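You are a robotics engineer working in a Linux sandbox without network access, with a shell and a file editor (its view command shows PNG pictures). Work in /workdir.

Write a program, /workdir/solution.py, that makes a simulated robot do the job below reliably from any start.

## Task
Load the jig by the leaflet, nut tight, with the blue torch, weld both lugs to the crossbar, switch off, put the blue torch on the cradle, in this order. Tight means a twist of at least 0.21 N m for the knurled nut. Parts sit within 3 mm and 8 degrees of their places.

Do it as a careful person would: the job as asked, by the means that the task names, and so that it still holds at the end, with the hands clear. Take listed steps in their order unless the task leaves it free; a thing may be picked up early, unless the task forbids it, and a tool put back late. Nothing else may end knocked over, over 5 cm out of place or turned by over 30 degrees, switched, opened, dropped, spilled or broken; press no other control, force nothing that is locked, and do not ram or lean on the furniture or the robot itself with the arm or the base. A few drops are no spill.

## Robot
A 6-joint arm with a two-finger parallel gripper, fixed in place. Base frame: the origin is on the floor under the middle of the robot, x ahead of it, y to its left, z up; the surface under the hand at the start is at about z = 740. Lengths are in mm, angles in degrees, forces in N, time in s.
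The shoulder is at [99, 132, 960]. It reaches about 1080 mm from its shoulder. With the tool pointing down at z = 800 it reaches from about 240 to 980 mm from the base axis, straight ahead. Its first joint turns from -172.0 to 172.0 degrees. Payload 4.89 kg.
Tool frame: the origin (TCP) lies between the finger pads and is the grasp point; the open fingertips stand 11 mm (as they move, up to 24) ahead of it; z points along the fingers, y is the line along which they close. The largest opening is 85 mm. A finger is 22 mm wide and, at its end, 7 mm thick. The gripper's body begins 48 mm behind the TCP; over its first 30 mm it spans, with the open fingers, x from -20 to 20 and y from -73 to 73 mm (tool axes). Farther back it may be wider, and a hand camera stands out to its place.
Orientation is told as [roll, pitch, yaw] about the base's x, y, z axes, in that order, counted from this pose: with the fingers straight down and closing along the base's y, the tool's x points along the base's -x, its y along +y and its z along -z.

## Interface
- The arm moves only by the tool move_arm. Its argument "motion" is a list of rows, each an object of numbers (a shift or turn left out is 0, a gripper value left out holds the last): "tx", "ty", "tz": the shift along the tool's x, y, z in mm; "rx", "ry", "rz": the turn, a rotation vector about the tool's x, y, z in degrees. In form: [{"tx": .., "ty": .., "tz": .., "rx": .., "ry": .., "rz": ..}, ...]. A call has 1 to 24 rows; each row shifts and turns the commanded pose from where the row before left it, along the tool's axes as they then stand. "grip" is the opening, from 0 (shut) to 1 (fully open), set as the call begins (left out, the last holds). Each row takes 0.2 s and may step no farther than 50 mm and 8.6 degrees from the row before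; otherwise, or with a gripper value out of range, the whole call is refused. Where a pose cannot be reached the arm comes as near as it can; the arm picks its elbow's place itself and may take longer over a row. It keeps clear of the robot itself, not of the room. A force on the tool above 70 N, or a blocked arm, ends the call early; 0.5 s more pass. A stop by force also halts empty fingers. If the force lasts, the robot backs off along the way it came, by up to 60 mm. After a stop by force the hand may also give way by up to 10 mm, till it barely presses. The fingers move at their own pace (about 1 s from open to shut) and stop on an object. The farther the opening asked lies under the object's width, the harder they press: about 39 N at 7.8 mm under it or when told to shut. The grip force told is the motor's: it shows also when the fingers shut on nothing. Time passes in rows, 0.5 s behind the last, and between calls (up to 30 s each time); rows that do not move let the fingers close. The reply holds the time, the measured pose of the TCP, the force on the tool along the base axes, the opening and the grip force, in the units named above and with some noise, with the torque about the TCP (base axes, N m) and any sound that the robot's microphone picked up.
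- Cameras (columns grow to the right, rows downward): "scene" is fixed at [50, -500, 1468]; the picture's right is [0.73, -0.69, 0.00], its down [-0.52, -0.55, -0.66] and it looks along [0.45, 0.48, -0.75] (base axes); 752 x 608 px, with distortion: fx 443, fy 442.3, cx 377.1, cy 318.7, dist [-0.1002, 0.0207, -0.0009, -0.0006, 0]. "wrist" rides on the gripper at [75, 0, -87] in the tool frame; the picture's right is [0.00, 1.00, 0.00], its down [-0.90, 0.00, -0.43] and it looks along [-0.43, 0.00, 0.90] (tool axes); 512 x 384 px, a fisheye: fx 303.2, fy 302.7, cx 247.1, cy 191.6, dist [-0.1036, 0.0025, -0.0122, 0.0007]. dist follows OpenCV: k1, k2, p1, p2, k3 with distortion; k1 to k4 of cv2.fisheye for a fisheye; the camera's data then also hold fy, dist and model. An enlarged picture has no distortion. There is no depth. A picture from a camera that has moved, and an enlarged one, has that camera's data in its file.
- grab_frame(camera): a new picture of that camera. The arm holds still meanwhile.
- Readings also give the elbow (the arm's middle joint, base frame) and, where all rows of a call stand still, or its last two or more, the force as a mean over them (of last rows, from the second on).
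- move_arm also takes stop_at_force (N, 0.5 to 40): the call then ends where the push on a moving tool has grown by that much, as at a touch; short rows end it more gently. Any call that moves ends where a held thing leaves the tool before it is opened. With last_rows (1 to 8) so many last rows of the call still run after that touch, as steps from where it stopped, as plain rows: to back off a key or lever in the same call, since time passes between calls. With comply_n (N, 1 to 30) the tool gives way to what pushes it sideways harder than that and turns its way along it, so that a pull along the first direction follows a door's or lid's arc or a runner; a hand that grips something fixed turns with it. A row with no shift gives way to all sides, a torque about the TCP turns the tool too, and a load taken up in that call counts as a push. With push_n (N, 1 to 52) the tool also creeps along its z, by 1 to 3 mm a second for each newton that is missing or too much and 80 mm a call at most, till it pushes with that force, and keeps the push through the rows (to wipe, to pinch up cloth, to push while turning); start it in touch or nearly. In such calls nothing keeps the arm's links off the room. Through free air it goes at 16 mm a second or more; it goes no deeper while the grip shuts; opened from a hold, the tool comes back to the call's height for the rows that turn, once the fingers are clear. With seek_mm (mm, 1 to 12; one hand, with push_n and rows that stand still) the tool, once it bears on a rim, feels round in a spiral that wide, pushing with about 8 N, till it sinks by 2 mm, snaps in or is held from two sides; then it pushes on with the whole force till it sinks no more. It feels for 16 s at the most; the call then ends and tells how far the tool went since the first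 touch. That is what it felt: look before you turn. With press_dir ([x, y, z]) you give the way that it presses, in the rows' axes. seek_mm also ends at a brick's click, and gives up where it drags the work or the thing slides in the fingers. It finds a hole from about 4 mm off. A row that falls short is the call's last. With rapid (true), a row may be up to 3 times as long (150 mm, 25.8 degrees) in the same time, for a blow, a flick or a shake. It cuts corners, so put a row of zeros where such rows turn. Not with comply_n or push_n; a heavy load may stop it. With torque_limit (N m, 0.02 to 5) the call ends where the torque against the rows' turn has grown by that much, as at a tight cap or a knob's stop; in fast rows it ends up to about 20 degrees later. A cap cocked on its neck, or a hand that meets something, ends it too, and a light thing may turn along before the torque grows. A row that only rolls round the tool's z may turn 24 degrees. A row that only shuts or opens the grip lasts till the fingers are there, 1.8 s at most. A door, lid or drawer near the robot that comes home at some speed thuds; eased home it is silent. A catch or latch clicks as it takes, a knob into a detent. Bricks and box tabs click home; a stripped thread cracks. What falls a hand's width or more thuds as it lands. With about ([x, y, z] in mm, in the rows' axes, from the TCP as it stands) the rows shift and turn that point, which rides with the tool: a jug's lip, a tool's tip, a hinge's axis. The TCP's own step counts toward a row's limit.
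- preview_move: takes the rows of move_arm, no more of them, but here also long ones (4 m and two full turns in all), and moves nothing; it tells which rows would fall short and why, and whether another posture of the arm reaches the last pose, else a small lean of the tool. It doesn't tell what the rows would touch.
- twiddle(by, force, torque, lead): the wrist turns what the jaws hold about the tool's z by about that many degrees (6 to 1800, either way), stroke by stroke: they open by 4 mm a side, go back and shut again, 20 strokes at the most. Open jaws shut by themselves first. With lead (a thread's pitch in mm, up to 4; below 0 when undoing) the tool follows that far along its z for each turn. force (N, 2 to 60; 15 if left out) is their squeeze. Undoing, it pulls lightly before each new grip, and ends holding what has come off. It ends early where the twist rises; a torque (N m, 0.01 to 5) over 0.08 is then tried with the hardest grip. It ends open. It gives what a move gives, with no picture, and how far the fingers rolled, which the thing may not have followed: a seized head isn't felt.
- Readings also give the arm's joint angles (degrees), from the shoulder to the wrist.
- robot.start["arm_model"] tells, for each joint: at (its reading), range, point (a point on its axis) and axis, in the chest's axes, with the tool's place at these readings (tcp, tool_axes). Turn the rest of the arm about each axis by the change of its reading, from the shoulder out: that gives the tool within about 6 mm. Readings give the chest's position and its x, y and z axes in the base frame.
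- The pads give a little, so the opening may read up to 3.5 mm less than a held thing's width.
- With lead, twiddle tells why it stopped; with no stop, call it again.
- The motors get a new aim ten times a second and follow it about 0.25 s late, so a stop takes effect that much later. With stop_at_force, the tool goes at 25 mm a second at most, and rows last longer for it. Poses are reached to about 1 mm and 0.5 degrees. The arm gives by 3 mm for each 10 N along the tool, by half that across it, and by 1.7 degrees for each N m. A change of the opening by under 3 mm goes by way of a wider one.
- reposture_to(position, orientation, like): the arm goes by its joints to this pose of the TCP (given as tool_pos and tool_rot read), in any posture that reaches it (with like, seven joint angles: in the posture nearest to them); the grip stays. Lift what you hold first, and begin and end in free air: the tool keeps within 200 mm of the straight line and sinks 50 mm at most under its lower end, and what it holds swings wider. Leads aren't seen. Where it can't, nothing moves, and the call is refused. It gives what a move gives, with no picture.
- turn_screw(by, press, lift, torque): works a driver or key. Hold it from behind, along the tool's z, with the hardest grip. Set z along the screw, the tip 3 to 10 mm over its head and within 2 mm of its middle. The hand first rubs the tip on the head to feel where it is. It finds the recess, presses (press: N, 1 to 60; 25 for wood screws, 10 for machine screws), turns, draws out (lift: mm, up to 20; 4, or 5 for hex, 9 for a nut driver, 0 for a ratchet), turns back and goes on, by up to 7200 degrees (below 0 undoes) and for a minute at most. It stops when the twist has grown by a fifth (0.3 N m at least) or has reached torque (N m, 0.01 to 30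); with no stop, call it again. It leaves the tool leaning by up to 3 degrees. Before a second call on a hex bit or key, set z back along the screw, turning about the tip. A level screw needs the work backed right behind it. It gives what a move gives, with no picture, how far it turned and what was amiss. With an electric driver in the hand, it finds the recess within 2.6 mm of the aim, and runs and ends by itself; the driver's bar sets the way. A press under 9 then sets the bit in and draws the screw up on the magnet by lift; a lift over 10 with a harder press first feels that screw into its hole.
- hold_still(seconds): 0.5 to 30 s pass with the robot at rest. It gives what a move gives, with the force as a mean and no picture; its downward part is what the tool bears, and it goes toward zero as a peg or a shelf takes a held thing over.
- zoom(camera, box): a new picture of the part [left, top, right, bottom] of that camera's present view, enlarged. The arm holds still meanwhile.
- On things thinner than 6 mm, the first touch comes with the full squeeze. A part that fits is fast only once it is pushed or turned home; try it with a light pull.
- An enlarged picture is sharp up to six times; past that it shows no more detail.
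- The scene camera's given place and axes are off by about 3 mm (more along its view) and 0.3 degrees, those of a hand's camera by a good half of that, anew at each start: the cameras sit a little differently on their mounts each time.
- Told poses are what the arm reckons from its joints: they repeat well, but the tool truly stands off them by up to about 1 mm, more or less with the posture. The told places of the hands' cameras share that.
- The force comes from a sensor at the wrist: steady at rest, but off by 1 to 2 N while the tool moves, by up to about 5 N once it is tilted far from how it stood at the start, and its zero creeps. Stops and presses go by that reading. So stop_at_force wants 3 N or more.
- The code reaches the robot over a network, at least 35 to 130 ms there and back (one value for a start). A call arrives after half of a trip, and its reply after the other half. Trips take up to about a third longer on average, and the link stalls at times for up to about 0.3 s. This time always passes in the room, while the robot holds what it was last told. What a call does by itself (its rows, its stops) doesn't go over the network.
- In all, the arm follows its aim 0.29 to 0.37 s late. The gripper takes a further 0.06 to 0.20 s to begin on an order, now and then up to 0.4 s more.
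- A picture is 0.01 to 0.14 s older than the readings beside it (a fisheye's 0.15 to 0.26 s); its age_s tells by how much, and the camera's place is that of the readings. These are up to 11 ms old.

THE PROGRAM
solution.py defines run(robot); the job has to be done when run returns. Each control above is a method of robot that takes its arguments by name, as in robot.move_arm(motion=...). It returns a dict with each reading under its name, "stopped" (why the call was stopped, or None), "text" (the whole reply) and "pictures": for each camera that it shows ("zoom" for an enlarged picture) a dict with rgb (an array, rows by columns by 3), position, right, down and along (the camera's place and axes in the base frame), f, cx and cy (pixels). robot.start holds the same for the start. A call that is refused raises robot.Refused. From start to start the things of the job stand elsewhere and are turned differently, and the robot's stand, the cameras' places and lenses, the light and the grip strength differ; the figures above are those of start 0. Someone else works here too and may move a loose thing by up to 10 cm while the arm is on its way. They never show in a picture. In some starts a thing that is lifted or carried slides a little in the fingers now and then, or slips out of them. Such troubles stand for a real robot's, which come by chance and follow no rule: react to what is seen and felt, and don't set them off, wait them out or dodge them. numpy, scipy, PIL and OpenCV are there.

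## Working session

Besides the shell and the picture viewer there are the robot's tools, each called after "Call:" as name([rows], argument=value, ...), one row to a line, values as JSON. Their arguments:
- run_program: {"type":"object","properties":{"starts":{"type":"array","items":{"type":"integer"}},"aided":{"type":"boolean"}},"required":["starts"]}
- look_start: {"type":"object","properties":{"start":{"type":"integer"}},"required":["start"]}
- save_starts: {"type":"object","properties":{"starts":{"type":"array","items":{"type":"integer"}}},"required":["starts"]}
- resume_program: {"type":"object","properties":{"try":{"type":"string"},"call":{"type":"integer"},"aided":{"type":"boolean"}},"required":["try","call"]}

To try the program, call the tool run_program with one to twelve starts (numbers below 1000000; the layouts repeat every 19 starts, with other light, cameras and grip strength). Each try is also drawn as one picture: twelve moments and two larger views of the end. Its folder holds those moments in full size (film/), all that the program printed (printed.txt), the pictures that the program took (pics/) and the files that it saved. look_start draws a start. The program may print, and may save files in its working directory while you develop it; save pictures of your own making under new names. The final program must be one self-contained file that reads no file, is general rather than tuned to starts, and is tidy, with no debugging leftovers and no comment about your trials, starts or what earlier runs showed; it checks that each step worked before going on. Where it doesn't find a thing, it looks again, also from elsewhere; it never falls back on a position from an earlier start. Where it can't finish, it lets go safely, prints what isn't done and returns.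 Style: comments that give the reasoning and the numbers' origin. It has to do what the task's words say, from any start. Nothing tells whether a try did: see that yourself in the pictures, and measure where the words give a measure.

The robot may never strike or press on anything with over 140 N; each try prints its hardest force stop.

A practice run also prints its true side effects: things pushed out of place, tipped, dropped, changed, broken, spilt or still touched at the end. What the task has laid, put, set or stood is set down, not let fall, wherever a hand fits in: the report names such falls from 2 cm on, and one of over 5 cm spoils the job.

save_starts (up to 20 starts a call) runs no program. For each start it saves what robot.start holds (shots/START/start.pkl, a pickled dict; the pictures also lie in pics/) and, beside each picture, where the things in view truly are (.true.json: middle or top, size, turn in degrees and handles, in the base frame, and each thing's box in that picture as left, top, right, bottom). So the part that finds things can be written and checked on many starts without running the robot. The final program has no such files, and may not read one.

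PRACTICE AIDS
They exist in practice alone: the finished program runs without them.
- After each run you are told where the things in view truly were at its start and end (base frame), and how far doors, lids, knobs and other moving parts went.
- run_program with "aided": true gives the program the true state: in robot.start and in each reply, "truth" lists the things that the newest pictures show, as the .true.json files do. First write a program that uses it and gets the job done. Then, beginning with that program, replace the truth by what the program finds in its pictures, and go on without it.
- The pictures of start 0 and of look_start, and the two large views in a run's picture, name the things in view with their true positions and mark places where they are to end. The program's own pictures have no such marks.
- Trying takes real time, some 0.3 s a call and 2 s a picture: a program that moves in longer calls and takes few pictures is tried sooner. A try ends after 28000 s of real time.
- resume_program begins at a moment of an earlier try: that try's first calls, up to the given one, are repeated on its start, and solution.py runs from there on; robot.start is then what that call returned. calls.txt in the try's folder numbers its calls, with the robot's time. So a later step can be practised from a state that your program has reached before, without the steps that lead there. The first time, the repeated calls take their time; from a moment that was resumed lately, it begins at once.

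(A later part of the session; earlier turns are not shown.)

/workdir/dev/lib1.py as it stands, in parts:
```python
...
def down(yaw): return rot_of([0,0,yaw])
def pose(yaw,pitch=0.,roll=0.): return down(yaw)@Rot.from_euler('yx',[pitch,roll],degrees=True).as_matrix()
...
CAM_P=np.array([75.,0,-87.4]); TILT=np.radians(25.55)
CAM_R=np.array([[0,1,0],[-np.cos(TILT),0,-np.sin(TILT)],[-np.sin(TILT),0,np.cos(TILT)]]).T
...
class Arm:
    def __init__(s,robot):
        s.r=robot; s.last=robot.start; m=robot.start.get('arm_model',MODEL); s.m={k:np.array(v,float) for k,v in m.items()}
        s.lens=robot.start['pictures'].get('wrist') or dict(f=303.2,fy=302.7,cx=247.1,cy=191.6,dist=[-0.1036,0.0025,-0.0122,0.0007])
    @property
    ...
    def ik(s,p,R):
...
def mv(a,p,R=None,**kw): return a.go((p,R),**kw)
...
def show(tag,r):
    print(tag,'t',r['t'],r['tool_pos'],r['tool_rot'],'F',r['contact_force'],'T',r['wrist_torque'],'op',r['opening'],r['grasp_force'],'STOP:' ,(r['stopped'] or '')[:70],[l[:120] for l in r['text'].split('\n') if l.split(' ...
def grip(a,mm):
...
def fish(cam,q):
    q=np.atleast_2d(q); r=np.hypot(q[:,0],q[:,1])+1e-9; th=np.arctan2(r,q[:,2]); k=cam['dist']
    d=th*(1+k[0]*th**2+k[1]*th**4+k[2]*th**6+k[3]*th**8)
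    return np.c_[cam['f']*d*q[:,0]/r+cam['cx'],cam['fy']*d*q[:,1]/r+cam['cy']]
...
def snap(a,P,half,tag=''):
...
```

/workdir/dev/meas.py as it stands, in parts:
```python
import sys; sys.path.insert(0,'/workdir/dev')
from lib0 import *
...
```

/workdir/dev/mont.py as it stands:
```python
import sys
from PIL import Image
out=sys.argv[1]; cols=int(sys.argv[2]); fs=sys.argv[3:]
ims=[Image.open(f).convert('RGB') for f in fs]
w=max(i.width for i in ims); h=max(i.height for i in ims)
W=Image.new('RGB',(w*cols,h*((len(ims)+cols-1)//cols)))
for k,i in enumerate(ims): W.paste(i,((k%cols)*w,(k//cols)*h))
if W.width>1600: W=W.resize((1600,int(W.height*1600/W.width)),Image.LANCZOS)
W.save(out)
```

```bash
cd /workdir; head -8 runs/006_start4/printed.txt | cut -c1-250; ls runs/006_start4/pics/*.png | xargs -n1 basename | tr '\n' ' '
```

```text
press t 467.4 [491.4, -724.2, 879.3] [-0.3, -0.2, -134.8] F [-0.2, 0.4, 3.8] T [0.04, 0.02, -0.01] op 0.0 9.9 STOP:  ['heard: click']
rel t 468.7 [492.8, -724.0, 901.5] [0.1, 0.2, -134.8] F [0.0, 0.2, -0.4] T [-0.02, 0.02, -0.02] op 0.0 16.2 STOP:  []
down t 474.2 [466.5, -748.9, 843.9] [0.2, 20.1, -134.6] F [-0.1, 0.4, -0.3] T [-0.04, -0.03, 0.01] op 55.2 0.1 STOP:  []
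shut t 476.3 [466.5, -748.8, 844.2] [0.2, 20.1, -134.6] F [0.3, 1.3, 0.7] T [0.13, -0.08, 0.04] op 30.0 19.4 STOP:  []
[108.17129383   1.20104883 132.44550095]
lift t 479.4 [466.5, -749.4, 914.8] [-0.2, 19.9, -135.3] F [-0.1, 0.2, -4.8] T [0.05, -0.11, 0.0] op 30.0 20.1 STOP:  []
ready t 484.1 [461.0, -550.7, 890.9] [-0.1, 20.0, -134.7] F [0.1, 0.0, -4.0] T [0.04, -0.07, 0.04] op 30.0 19.7 STOP:  []
weld a t 489.7 [456.2, -523.5, 871.9] [-0.1, 20.0, -134.7] F [-0.3, 0.3, -3.8] T [-0.01, -0.12, 0.02] op 30.0 19.8 STOP:  []
266_scene.png 269_zoom.png 272_zoom.png 274_zoom.png 277_zoom.png 278_zoom.png 282_zoom.png 285_zoom.png 286_zoom.png 289_zoom.png 292_zoom.png 301_scene.png 304_zoom.png 305_zoom.png 306_zoom.png 
```

```bash
cd /workdir; P=runs/006_start4/pics; python3 dev/mont.py /tmp/a.png 3 $P/272_zoom.png $P/274_zoom.png $P/277_zoom.png $P/282_zoom.png $P/285_zoom.png $P/289_zoom.png $P/304_zoom.png $P/305_zoom.png $P/306_zoom.png; python3 dev/mont.py /tmp/b.png 2 $P/266_scene.png $P/301_scene.png $P/278_zoom.png $P/286_zoom.png; sed -n '160,175p;208,222p' runs/006_start4/calls.txt | tr '\n' ';'
```

```text
160 265.7 s zoom;161 268.2 s move_arm;162 270.3 s move_arm;163 272.7 s move_arm;164 272.8 s zoom;165 276.2 s move_arm;166 277.1 s move_arm;167 277.1 s zoom;168 279.2 s move_arm;169 282.8 s move_arm;170 284.5 s move_arm;171 286.4 s move_arm;172 289.4 s move_arm;173 290.3 s move_arm;174 290.3 s zoom;175 292.8 s move_arm;208 349.1 s move_arm;209 349.1 s zoom;210 352.6 s move_arm;211 413.6 s twiddle;212 413.6 s zoom;213 443.0 s twiddle;214 443.1 s zoom;215 445.3 s twiddle;216 445.3 s zoom;217 447.0 s move_arm;218 450.7 s move_arm;219 452.5 s move_arm;220 453.6 s hold_still;221 459.1 s move_arm;222 462.5 s move_arm;
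```

View /tmp/a.png

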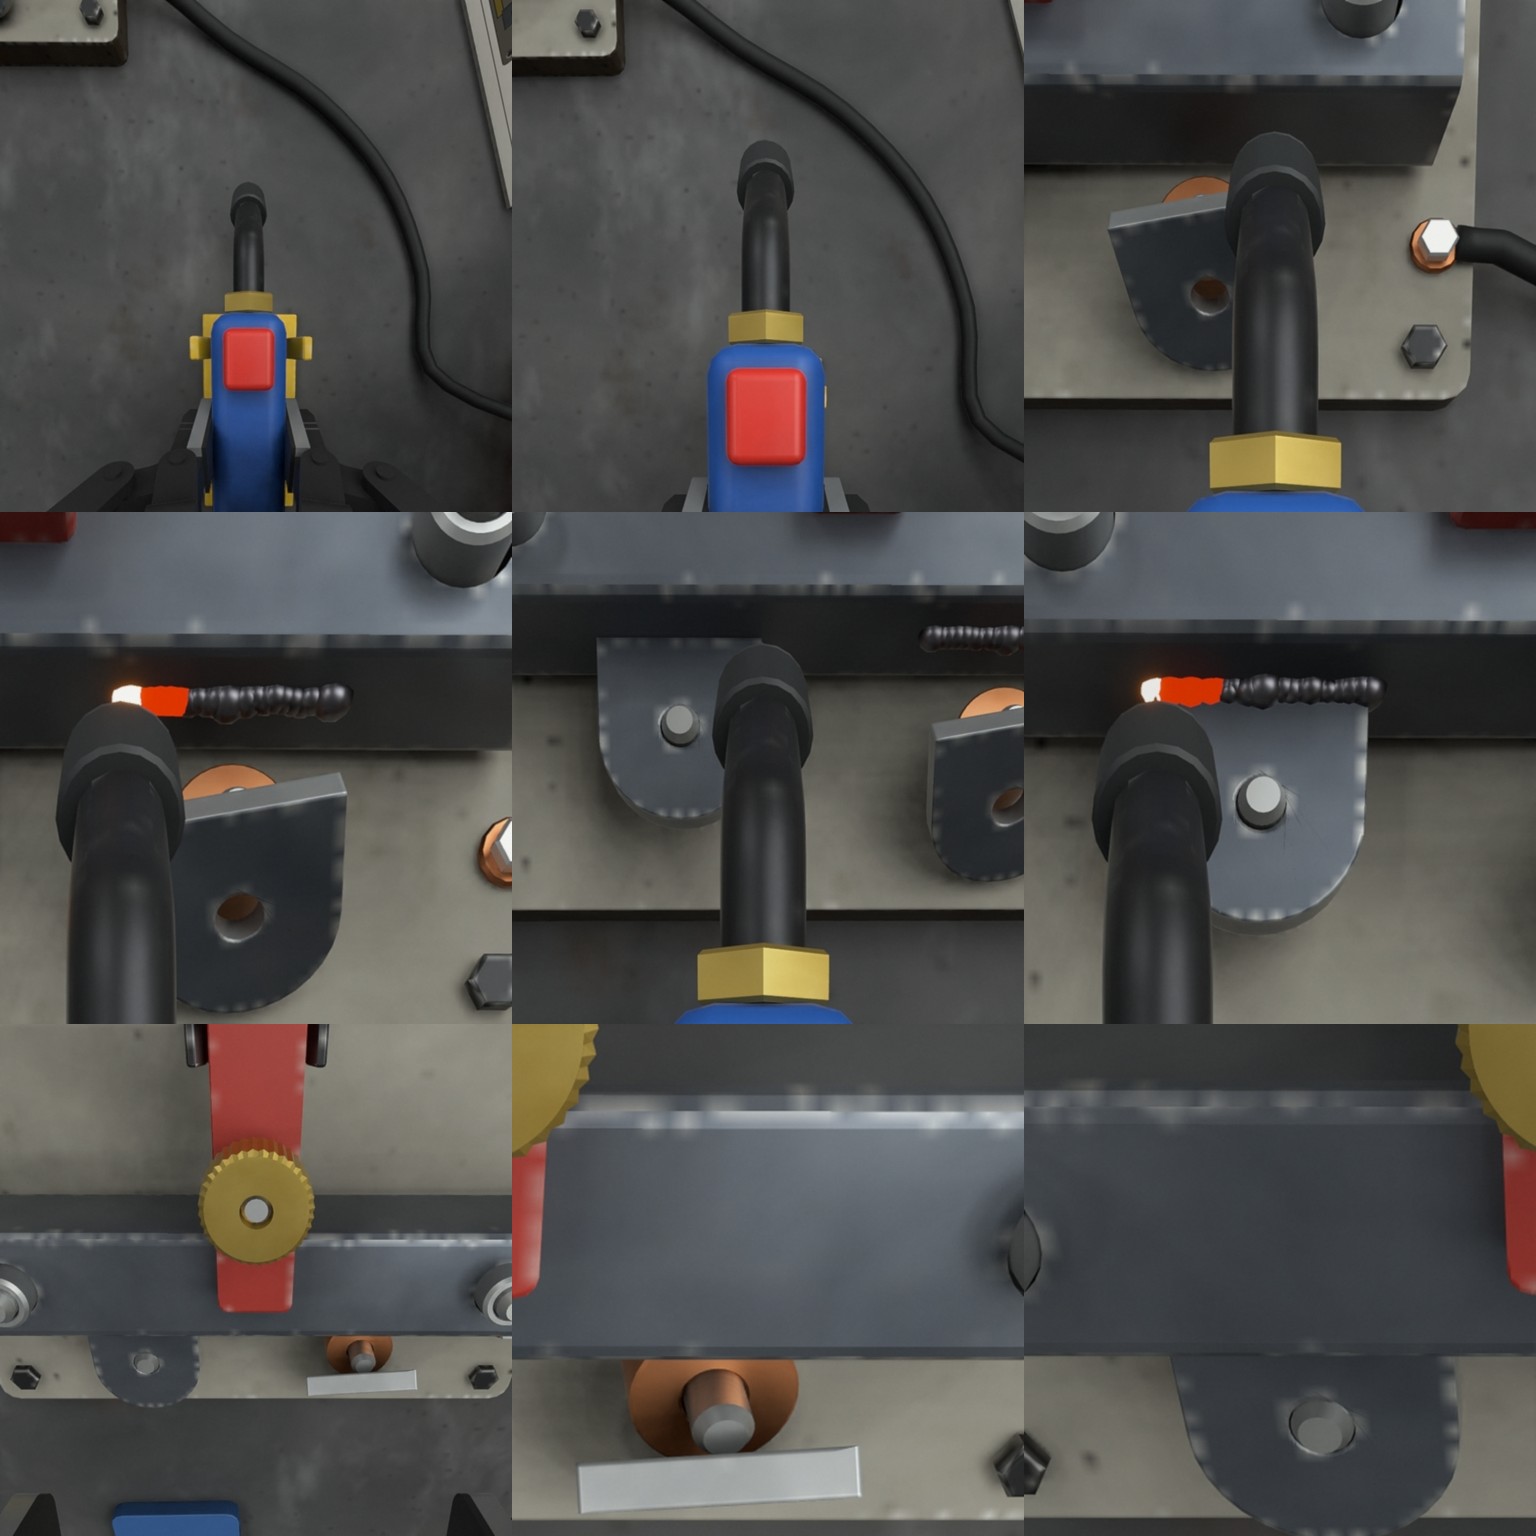

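View /tmp/b.png

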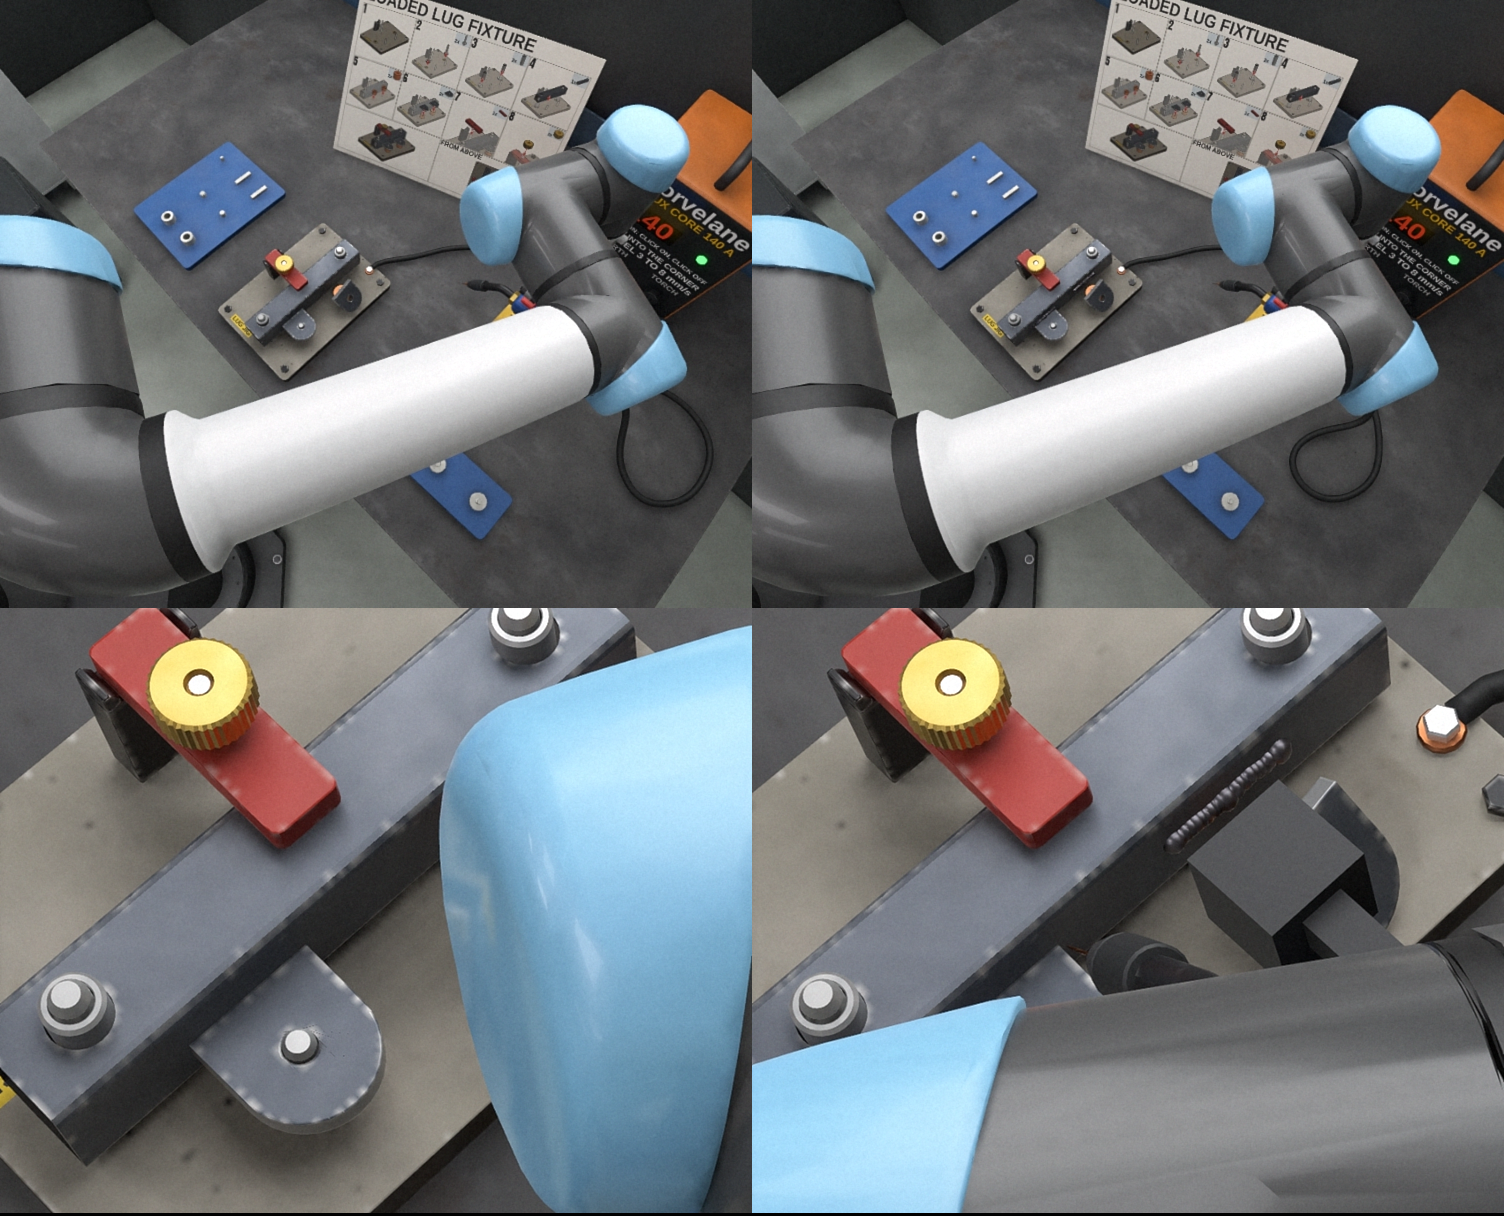

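```bash
cd /workdir/dev; cat > lay.py <<'E'
from lib1 import *
import json
def project(pic,P):
    M=np.c_[pic['right'],pic['down'],pic['along']]; q=(P-pic['position'])@M
    if pic.get('model')=='fisheye': return fish(pic,q)
    x=q[:,:2]/np.maximum(q[:,2:],1); 
    if pic.get('model')=='radial':
        k=pic['dist']; r2=np.minimum((x**2).sum(1,keepdims=True),3); x=x*(1+k[0]*r2+k[1]*r2**2)
    return x*[pic['f'],pic.get('fy',pic['f'])]+[pic['cx'],pic['cy']]
def ortho(pic,z,res=1.5):
    X,Y=np.meshgrid(np.arange(-200,1200,res),np.arange(-1100,1100,res)); uv=project(pic,np.c_[X.ravel(),Y.ravel(),np.full(X.size,z)]).reshape(*X.shape,2).astype(np.float32)
    return cv2.remap(pic['rgb'],uv[...,0],uv[...,1],cv2.INTER_LINEAR)
def findjig(pic):
    im=ortho(pic,756).astype(np.float32); y=(np.minimum(im[...,0],im[...,1])-im[...,2])/(im.max(2)+15)
    m=cv2.morphologyEx((y>.27).astype(np.uint8),cv2.MORPH_CLOSE,np.ones((5,5)))
    n,l,st,c=cv2.connectedComponentsWithStats(m); c=c*1.5+[-200,-1100]; c=c[(st[:,4]*2.25>120)&(st[:,4]*2.25<900)]
    best=(12,None)
    for a in c:
        for b in c:
            d=np.linalg.norm(b-a)
            if abs(d-170)<8:
                u=(b-a)/d; v=np.array([-u[1],u[0]]); e=np.linalg.norm(c-((a+b)/2-112*u+40*v),axis=1).min()+abs(d-170)
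                if e<best[0]: best=(e,((a+b)/2,np.degrees(np.arctan2(u[1],u[0]))))
    return best
out={}
for s in range(19):
    d=pickle.load(open(f'../shots/{s}/start.pkl','rb'))
    r=[findjig(d['pictures'][c]) for c in ('wrist','scene')]
    j=r[0][1] or r[1][1]
    if j is None: print(s,'none'); continue
    out[s]=j; Rj=Rot.from_euler('z',j[1],degrees=True).as_matrix()[:2,:2]; th={}
    for c in ('scene','wrist'):
        for t in json.load(open(f'../shots/{s}/pics/000_{c}.true.json'))['things']: th[(t['name'],tuple(t.get('centre',t.get('top'))))]=t
    print(s,[k[1] is not None for k in r],j[0].round(),round(j[1],1),'base',(-j[0]@Rj).round(),' '.join('%s%s'%(k[0].split()[-1][:3],tuple(int(x) for x in (np.array(k[1][:2])-j[0])@Rj)) for k in sorted(th) if k[0] not in('red torch button','blue torch','blue torch lead')).replace(', ',','))
pickle.dump(out,open('/workdir/dev/jigs.pkl','wb'))
E
python3 lay.py
python3 - <<'E'
import sys; sys.path.insert(0,'/workdir/dev')
from lib1 import *
S=pickle.load(open('/workdir/runs/004_start4/shots.pkl','rb'))
d=pickle.load(open('/workdir/shots/4/start.pkl','rb'))['pictures']['wrist']
out=[]
for pic,x in ((d,11),([s for s in S if s['tag']=='bar hand'][0]['pic'],11),([s for s in S if s['tag']=='pin1 hand'][0]['pic'],11)):
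    Y,Zz=np.meshgrid(np.arange(-80,80,.32),np.arange(-60,30,.32)); P=np.c_[np.full(Y.size,x),Y.ravel(),Zz.ravel()]
    q=(P-CAM_P)@CAM_R
    uv=fish(pic,q) if 'dist' in pic else q[:,:2]/q[:,2:]*pic['f']+[pic['cx'],pic['cy']]
    uv=uv.reshape(*Y.shape,2).astype(np.float32); im=cv2.remap((255*(pic['rgb']/255.)**.55).astype(np.uint8),uv[...,0],uv[...,1],cv2.INTER_CUBIC)
    for k in range(-80,80,10):
        c=int((k+80)/.32); im[::3,c]=(0,255,0); cv2.putText(im,str(k),(c,10),0,.3,(255,255,0))
    for k in range(-60,30,10):
        c=int((k+60)/.32); im[c,::3]=(0,255,0); cv2.putText(im,str(k),(0,c),0,.3,(255,255,0))
    out.append(im)
cv2.imwrite('/tmp/a.png',np.hstack(out)[...,::-1])
E
```

```text
0 [True, False] [598. 171.] -0.1 base [-598. -172.] boa(-31,-325) str(95,257) spa(105,-431) spa(172,-16) cra(212,-330) cro(82,148) nut(114,397) pin(-49,-19) pin(93,341) pla(-24,-347) pla(-1,-424) bus(-117,195) bus(170,269)
1 none
2 [False, True] [ 510. -482.] -44.9 base [-701.  -19.] boa(-5,340) str(74,305) spa(-22,-292) spa(190,-131) cra(208,-329) cro(70,184) nut(35,447) pin(-119,277) pin(-121,418) pla(-97,-451) pla(-69,-376) bus(194,52) bus(159,406)
3 [True, True] [ 475. -305.] -45.0 base [-551. -121.] boa(-25,-295) str(111,256) spa(-112,-356) spa(-107,-106) cra(208,-330) cro(-44,141) nut(191,305) pin(38,7) pin(166,144) pla(-68,-389) pla(-35,-316) bus(-119,339) bus(107,420)
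4 [False, True] [ 546. -378.] -44.7 base [-654. -116.] boa(-50,-322) str(82,259) spa(-132,-306) spa(65,-175) cra(205,-328) cro(39,147) nut(138,448) pin(-30,-10) pin(158,222) pla(-48,-425) pla(-50,-345) bus(29,362) bus(113,339)
5 [True, False] [694.  70.] 0.0 base [-694.  -69.] boa(-85,-274) str(103,299) spa(17,-413) spa(25,-320) cra(216,-329) cro(54,137) nut(196,257) pin(-7,531) pin(87,30) pla(-96,-376) pla(-88,-297) bus(-104,113) bus(18,239)
6 [False, True] [ 511. -334.] -44.9 base [-597. -125.] boa(-12,-248) str(64,284) spa(-17,-481) spa(99,-193) cra(212,-334) cro(-22,141) nut(148,380) pin(34,-16) pin(74,454) pla(-12,-352) pla(-12,-273) bus(14,306) bus(194,298)
7 [False, True] [264. 509.] 44.9 base [-547. -175.] str(107,265) spa(177,-31) spa(108,-286) cra(213,-333) cro(-38,151) nut(152,328) pin(3,256) pin(181,377) pla(37,-306) pla(2,-378) bus(-143,203) bus(-135,65)
8 [True, False] [602. 118.] 0.1 base [-602. -117.] boa(-61,-243) str(95,309) spa(0,-173) spa(31,-331) cra(207,-328) cro(91,170) nut(121,435) pin(-150,238) pin(57,30) pla(-62,-346) pla(-61,-266) bus(-97,326) bus(-49,376)
9 none
10 [True, True] [ 475. -233.] -44.8 base [-501. -169.] boa(51,-325) str(92,275) spa(185,-142) spa(177,-25) cra(208,-331) cro(0,159) nut(135,450) pin(-50,370) pin(187,283) pla(79,-424) pla(58,-347) bus(-74,105) bus(191,224)
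11 [True, True] [ 400. -306.] -45.1 base [-499.  -67.] boa(-75,-295) str(76,346) spa(30,-177) spa(83,-102) cra(211,-326) cro(-16,143) nut(192,322) pin(-43,295) pin(188,203) pla(-69,-397) pla(-74,-317) bus(-144,68) bus(11,432)
12 [False, True] [600. 124.] -0.2 base [-600. -126.] boa(18,-348) str(80,288) spa(165,-193) spa(271,-307) cra(210,-333) cro(-38,145) nut(178,242) pin(-111,345) pin(23,431) pla(26,-370) pla(51,-446) bus(135,166) bus(163,320)
13 [True, False] [445. 473.] 44.8 base [-650.  -22.] str(101,277) spa(-142,-442) spa(86,-318) cra(211,-328) cro(8,157) nut(183,268) pin(118,443) pin(3,-31) pla(-76,-350) pla(-85,-429) bus(65,333) bus(154,359)
14 [True, True] [ 544. -305.] -45.0 base [-600. -169.] boa(0,311) str(79,276) spa(60,-424) spa(-61,-110) cra(210,-328) cro(-16,145) nut(132,330) pin(-145,288) pin(193,72) pla(-89,-422) pla(-67,-345) bus(146,180) bus(14,430)
15 [False, True] [645.  20.] 0.2 base [-645.  -18.] boa(40,-391) str(55,305) spa(-75,-479) spa(58,-150) cra(213,-330) cro(69,165) nut(23,445) pin(19,24) pin(162,343) pla(38,-494) pla(40,-414) bus(-160,400) bus(4,213)
16 [False, True] [ 372. -338.] -45.1 base [-502.  -25.] boa(-20,319) str(53,274) spa(-143,-195) spa(-103,-134) cra(208,-333) cro(40,172) nut(13,380) lea(352,184) pin(-20,35) pin(170,402) pla(70,-409) pla(62,-328) bus(120,103) bus(-58,325)
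17 [True, True] [ 436. -479.] -44.9 base [-647.   32.] boa(3,311) str(84,275) spa(-42,-470) spa(257,-241) cra(212,-329) cro(-27,154) nut(134,421) pin(-63,-40) pin(143,106) pla(-23,-418) pla(-13,-339) bus(51,203) bus(73,436)
18 [False, True] [ 475. -375.] -44.9 base [-601.  -70.] boa(-80,-350) str(49,284) spa(4,-305) spa(67,-236) cra(208,-330) cro(38,170) nut(-3,309) pin(-152,399) pin(79,466) pla(-93,-452) pla(-83,-372) bus(172,63) bus(182,286)
```

View /tmp/a.png

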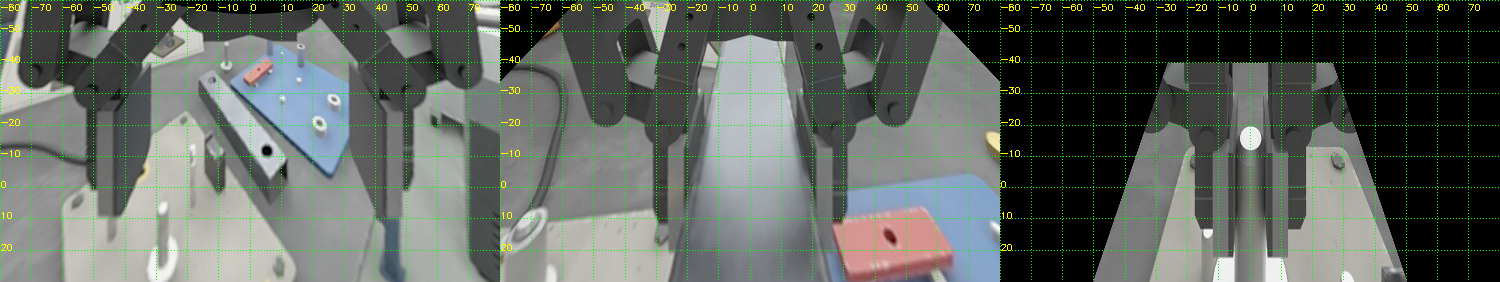

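```bash
cd /workdir; cat dev/lib1.py > solution.py; cat >> solution.py <<'E'
def project(pic,P):
    M=np.c_[pic['right'],pic['down'],pic['along']]; q=(P-pic['position'])@M
    if pic.get('model')=='fisheye': return fish(pic,q)
    x=q[:,:2]/np.maximum(q[:,2:],1); 
    if pic.get('model')=='radial':
        k=pic['dist']; r2=np.minimum((x**2).sum(1,keepdims=True),3); x=x*(1+k[0]*r2+k[1]*r2**2)
    return x*[pic['f'],pic.get('fy',pic['f'])]+[pic['cx'],pic['cy']]
def ortho(pic,z,res=1.5):
    X,Y=np.meshgrid(np.arange(-200,1200,res),np.arange(-1100,1100,res)); uv=project(pic,np.c_[X.ravel(),Y.ravel(),np.full(X.size,z)]).reshape(*X.shape,2).astype(np.float32)
    return cv2.remap(pic['rgb'],uv[...,0],uv[...,1],cv2.INTER_LINEAR)
def findjig(pic):
    im=ortho(pic,756).astype(np.float32); y=(np.minimum(im[...,0],im[...,1])-im[...,2])/(im.max(2)+15)
    m=cv2.morphologyEx((y>.27).astype(np.uint8),cv2.MORPH_CLOSE,np.ones((5,5)))
    n,l,st,c=cv2.connectedComponentsWithStats(m); c=c*1.5+[-200,-1100]; c=c[(st[:,4]*2.25>120)&(st[:,4]*2.25<900)]
    best=(12,None)
    for a in c:
        for b in c:
            d=np.linalg.norm(b-a)
            if abs(d-170)<8:
                u=(b-a)/d; v=np.array([-u[1],u[0]]); e=np.linalg.norm(c-((a+b)/2-112*u+40*v),axis=1).min()+abs(d-170)
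                if e<best[0]: best=(e,((a+b)/2,np.degrees(np.arctan2(u[1],u[0]))))
    return best[1]
def view2(a,P,yaw,pitch,dist,half,tag,off=10,side=0):
    for k in range(8):
        R=pose(yaw,pitch-5*k); M=R@CAM_R
        d=M@np.array([np.sin(np.radians(side)),-np.sin(np.radians(off)),np.cos(np.radians(off))]); d/=np.linalg.norm(d)
        p=np.array(P,float)-d*dist-R@CAM_P
        q=a.ik(p,R)
        if q is not None and q[3]>18: break
    mv(a,p,R,still=1)
    return snap(a,P,half,tag)
def run(robot):
    a=Arm(robot); pics=robot.start['pictures']; things={}
    def note(r):
        for t in r.get('truth') or []:
            if 'centre' in t: things[(t['name'],tuple(t['centre']))]=t
    note(robot.start)
    j=findjig(pics['wrist']) or findjig(pics['scene'])
    az0=np.degrees(np.arctan2(a.p[1],a.p[0]))
    for d in (0,35,-35,70,-70):
        if j is not None: break
        az=az0+(d if az0<0 else -d); mv(a,[560*np.cos(np.radians(az)),560*np.sin(np.radians(az)),1060],down(az),still=1)
        j=findjig(robot.grab_frame(camera='wrist')['pictures']['wrist']); print('sweep',az,j)
    O=np.r_[j[0],756]; JY=j[1]; JR=Rot.from_euler('z',JY,degrees=True).as_matrix()
    for yaw,pitch in ((-90,10),(0,10),(90,10),(0,-20)):
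        view2(a,O,JY+yaw,pitch,300,140,'cal',off=14)
    for u,vs in ((-50,(460,230,0,-230,-460)),(170,(-460,-230,0,230,460))):
        for v in vs: note(view2(a,O+JR@[u,v,-16],JY,10,430,170,'survey',off=15.5))
    loose=[t for t in things.values() if t['name'] in ('locating pin','pivot bush','copper spacer','knurled nut')]
    loose.sort(key=lambda t:-((np.array(t['centre'])-O)@JR)[1]); seen=set()
    for t in loose:
        if t['tilt']==0 and t['name'] in seen: continue
        if t['tilt']==0: seen.add(t['name'])
        P=np.array(t['centre']); az=np.degrees(np.arctan2(P[1],P[0]))
        for side in (15,-15): view2(a,P,az,-5,250,55,'close %s %s'%(t['name'],t['centre']),side=side)
    pickle.dump(dict(things=things,jig=j,start=robot.start),open('meta.pkl','wb'))
E
```

```text
(no output)
```

Call:
run_program(starts=[19,20,21,22], aided=true)

```text
start 19: the program ran to its end; ended at 55 s after 48 calls; force stops 0; side effects: none; picture: runs/007_start19/film.png
truly, at the start (base frame, mm): crossbar middle [681.0, 319.0, 760.0], turned -96.0 degrees; locating pin middle [692.0, 512.0, 789.0], turned 51.0 degrees; pivot bush middle [769.0, 440.0, 750.0], turned -87.0 degrees; copper spacer middle [703.0, -261.0, 750.0], turned 4.0 degrees; lug plate middle [573.0, -177.0, 763.0], turned -73.0 degrees; locating pin middle [549.0, 151.0, 793.0], turned -27.0 degrees; pivot bush middle [481.0, 366.0, 765.0], turned -177.0 degrees; copper spacer middle [771.0, 154.0, 750.0], turned 118.0 degrees; lug plate middle [596.0, -254.0, 763.0], turned -73.0 degrees; clamp strap middle [694.0, 428.0, 764.0], turned -90.0 degrees; knurled nut middle [714.0, 568.0, 754.0], turned -81.0 degrees; blue torch middle [810.0, -134.0, 807.0], turned -90.0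 degrees; cradle top [810.0, -160.0, 819.0], turned -90.0 degrees; blue lug board middle [566.0, -155.0, 752.0], turned -73.0 degrees
truly, at the end (base frame, mm): crossbar middle [681.0, 319.0, 760.0], turned -96.0 degrees; locating pin middle [692.0, 512.0, 789.0], turned 51.0 degrees; pivot bush middle [769.0, 440.0, 750.0], turned -87.0 degrees; copper spacer middle [703.0, -261.0, 750.0], turned 4.0 degrees; lug plate middle [573.0, -177.0, 763.0], turned -73.0 degrees; locating pin middle [549.0, 151.0, 793.0], turned -27.0 degrees; pivot bush middle [481.0, 366.0, 765.0], turned -177.0 degrees; copper spacer middle [771.0, 154.0, 750.0], turned 118.0 degrees; lug plate middle [596.0, -254.0, 763.0], turned -73.0 degrees; clamp strap middle [694.0, 428.0, 764.0], turned -90.0 degrees; knurled nut middle [714.0, 568.0, 754.0], turned -81.0 degrees; blue torch middle [810.0, -134.0, 807.0], turned -90.0 degrees; leaflet middle [994.0, 282.0, 873.0], turned -109.0 degrees; blue pin board middle [614.0, 464.0, 754.0], turned -90.0 degrees; blue lug board middle [566.0, -155.0, 752.0], turned -73.0 degrees
truly, parts that move: red torch button slides from 0 (shut) to 4 (open) mm: -0 at the start, -0 to -0 on the way, -0 at the end

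start 20: the program ran to its end; ended at 56 s after 44 calls; force stops 0; side effects: none; picture: runs/007_start20/film.png
truly, at the start (base frame, mm): crossbar middle [567.0, 217.0, 760.0], turned -96.0 degrees; locating pin middle [641.0, 117.0, 793.0], turned 122.0 degrees; pivot bush middle [746.0, 299.0, 765.0], turned 41.0 degrees; copper spacer middle [477.0, -203.0, 750.0], turned -31.0 degrees; lug plate middle [531.0, -249.0, 763.0], turned -99.0 degrees; locating pin middle [448.0, 317.0, 777.0], turned 49.0 degrees; pivot bush middle [462.0, 108.0, 765.0], turned 18.0 degrees; copper spacer middle [631.0, -333.0, 750.0], turned 64.0 degrees; lug plate middle [518.0, -327.0, 763.0], turned -99.0 degrees; clamp strap middle [680.0, 345.0, 764.0], turned -90.0 degrees; knurled nut middle [796.0, 353.0, 748.0], turned 23.0 degrees; blue torch middle [810.0, -234.0, 807.0], turned -90.0 degrees; cradle top [810.0, -260.0, 819.0], turned -90.0 degrees; red torch button middle [810.0, -214.0, 856.0], slid to -0.0 (shut 0.0, open 4.0); blue lug board middle [535.0, -226.0, 752.0], turned -99.0 degrees
truly, at the end (base frame, mm): crossbar middle [567.0, 217.0, 760.0], turned -96.0 degrees; locating pin middle [641.0, 117.0, 793.0], turned 122.0 degrees; pivot bush middle [746.0, 299.0, 765.0], turned 41.0 degrees; copper spacer middle [477.0, -203.0, 750.0], turned -31.0 degrees; lug plate middle [531.0, -249.0, 763.0], turned -99.0 degrees; locating pin middle [448.0, 317.0, 777.0], turned 49.0 degrees; pivot bush middle [462.0, 108.0, 765.0], turned 18.0 degrees; copper spacer middle [631.0, -333.0, 750.0], turned 64.0 degrees; lug plate middle [518.0, -327.0, 763.0], turned -99.0 degrees; clamp strap middle [680.0, 345.0, 764.0], turned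 -90.0 degrees; knurled nut middle [796.0, 353.0, 748.0], turned 23.0 degrees; blue torch middle [810.0, -234.0, 807.0], turned -90.0 degrees; cradle top [810.0, -260.0, 819.0], turned -90.0 degrees; blue lug board middle [535.0, -226.0, 752.0], turned -99.0 degrees; red torch button middle [810.0, -214.0, 856.0], slid to -0.0 (shut 0.0, open 4.0)
truly, parts that move: red torch button slides from 0 (shut) to 4 (open) mm: -0 at the start, -0 to -0 on the way, -0 at the end

start 21: the program ran to its end; ended at 55 s after 44 calls; force stops 0; side effects: none; picture: runs/007_start21/film.png
truly, at the start (base frame, mm): crossbar middle [690.0, -401.0, 760.0], turned -126.0 degrees; locating pin middle [719.0, -100.0, 789.0], turned -58.0 degrees; pivot bush middle [910.0, -307.0, 765.0], turned -44.0 degrees; copper spacer middle [288.0, -673.0, 762.0], turned 164.0 degrees; lug plate middle [195.0, -700.0, 763.0], turned -155.0 degrees; locating pin middle [621.0, -201.0, 789.0], turned -8.0 degrees; pivot bush middle [685.0, -582.0, 765.0], turned -172.0 degrees; copper spacer middle [552.0, -710.0, 750.0], turned 153.0 degrees; lug plate middle [122.0, -733.0, 763.0], turned -155.0 degrees; clamp strap middle [778.0, -318.0, 764.0], turned -135.0 degrees; knurled nut middle [851.0, -190.0, 751.0], turned 76.0 degrees; blue torch middle [443.0, -844.0, 807.0], turned -135.0 degrees; cradle top [425.0, -863.0, 819.0], turned -135.0 degrees; blue pin board middle [747.0, -237.0, 754.0], turned -135.0 degrees
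truly, at the end (base frame, mm): crossbar middle [690.0, -401.0, 760.0], turned -126.0 degrees; locating pin middle [719.0, -100.0, 789.0], turned -58.0 degrees; pivot bush middle [910.0, -307.0, 765.0], turned -44.0 degrees; copper spacer middle [288.0, -673.0, 762.0], turned 164.0 degrees; lug plate middle [195.0, -700.0, 763.0], turned -155.0 degrees; locating pin middle [621.0, -201.0, 789.0], turned -8.0 degrees; pivot bush middle [685.0, -582.0, 765.0], turned -172.0 degrees; copper spacer middle [552.0, -710.0, 750.0], turned 153.0 degrees; lug plate middle [122.0, -733.0, 763.0], turned -155.0 degrees; clamp strap middle [778.0, -318.0, 764.0], turned -135.0 degrees; knurled nut middle [851.0, -190.0, 751.0], turned 76.0 degrees; blue torch middle [443.0, -844.0, 807.0], turned -135.0 degrees; cradle top [425.0, -863.0, 819.0], turned -135.0 degrees; red torch button middle [457.0, -830.0, 856.0], slid to -0.0 (shut 0.0, open 4.0); leaflet middle [814.0, -723.0, 873.0], turned -122.0 degrees; blue lug board middle [216.0, -690.0, 752.0], turned -155.0 degrees
truly, parts that move: red torch button slides from 0 (shut) to 4 (open) mm: -0 at the start, -0 to -0 on the way, -0 at the end

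start 22: the program ran to its end; ended at 65 s after 52 calls; force stops 0; side effects: none; picture: runs/007_start22/film.png
truly, at the start (base frame, mm): crossbar middle [544.0, -173.0, 760.0], turned -137.0 degrees; locating pin middle [695.0, -320.0, 777.0], turned 91.0 degrees; pivot bush middle [631.0, 20.0, 750.0], turned -136.0 degrees; copper spacer middle [143.0, -477.0, 756.0], turned 18.0 degrees; lug plate middle [226.0, -503.0, 763.0], turned -160.0 degrees; locating pin middle [508.0, -328.0, 793.0], turned -16.0 degrees; pivot bush middle [849.0, -83.0, 765.0], turned -36.0 degrees; copper spacer middle [324.0, -304.0, 750.0], turned -164.0 degrees; lug plate middle [151.0, -531.0, 763.0], turned -160.0 degrees; clamp strap middle [736.0, -202.0, 764.0], turned -138.0 degrees; knurled nut middle [827.0, -224.0, 748.0], turned -122.0 degrees; blue torch middle [408.0, -667.0, 807.0], turned -135.0 degrees; cradle top [389.0, -686.0, 819.0], turned -135.0 degrees; blue lug board middle [248.0, -495.0, 752.0], turned -160.0 degrees; red torch button middle [421.0, -653.0, 856.0], slid to -0.0 (shut 0.0, open 4.0)
truly, at the end (base frame, mm): crossbar middle [544.0, -173.0, 760.0], turned -137.0 degrees; locating pin middle [695.0, -320.0, 777.0], turned 91.0 degrees; pivot bush middle [631.0, 20.0, 750.0], turned -136.0 degrees; copper spacer middle [143.0, -477.0, 756.0], turned 18.0 degrees; lug plate middle [226.0, -503.0, 763.0], turned -160.0 degrees; locating pin middle [508.0, -328.0, 793.0], turned -16.0 degrees; pivot bush middle [849.0, -83.0, 765.0], turned -36.0 degrees; copper spacer middle [324.0, -304.0, 750.0], turned -164.0 degrees; lug plate middle [151.0, -531.0, 763.0], turned -160.0 degrees; clamp strap middle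 [736.0, -202.0, 764.0], turned -138.0 degrees; knurled nut middle [827.0, -224.0, 748.0], turned -122.0 degrees; blue torch middle [408.0, -667.0, 807.0], turned -135.0 degrees; cradle top [389.0, -686.0, 819.0], turned -135.0 degrees; blue lug board middle [248.0, -495.0, 752.0], turned -160.0 degrees; red torch button middle [421.0, -653.0, 856.0], slid to -0.0 (shut 0.0, open 4.0); blue torch lead middle [264.0, -866.0, 764.0]
truly, parts that move: red torch button slides from 0 (shut) to 4 (open) mm: -0 at the start, -0 to -0 on the way, -0 at the end
```

```bash
cd /workdir; ls -d runs/*; ls -l --time-style=full-iso runs/*/meta.pkl
```

```text
runs/002_start4
runs/003_start4
runs/004_start4
runs/005_start4
runs/006_start4
runs/007_start19
runs/007_start20
runs/007_start21
runs/007_start22
-rw-r--r-- 1 agent agent 1969273 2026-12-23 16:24:19.352827911 +0000 runs/007_start19/meta.pkl
-rw-r--r-- 1 agent agent 1969445 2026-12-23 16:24:14.748827717 +0000 runs/007_start20/meta.pkl
-rw-r--r-- 1 agent agent 1969276 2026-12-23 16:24:19.477857249 +0000 runs/007_start21/meta.pkl
-rw-r--r-- 1 agent agent 1969460 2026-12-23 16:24:24.931734820 +0000 runs/007_start22/meta.pkl
```

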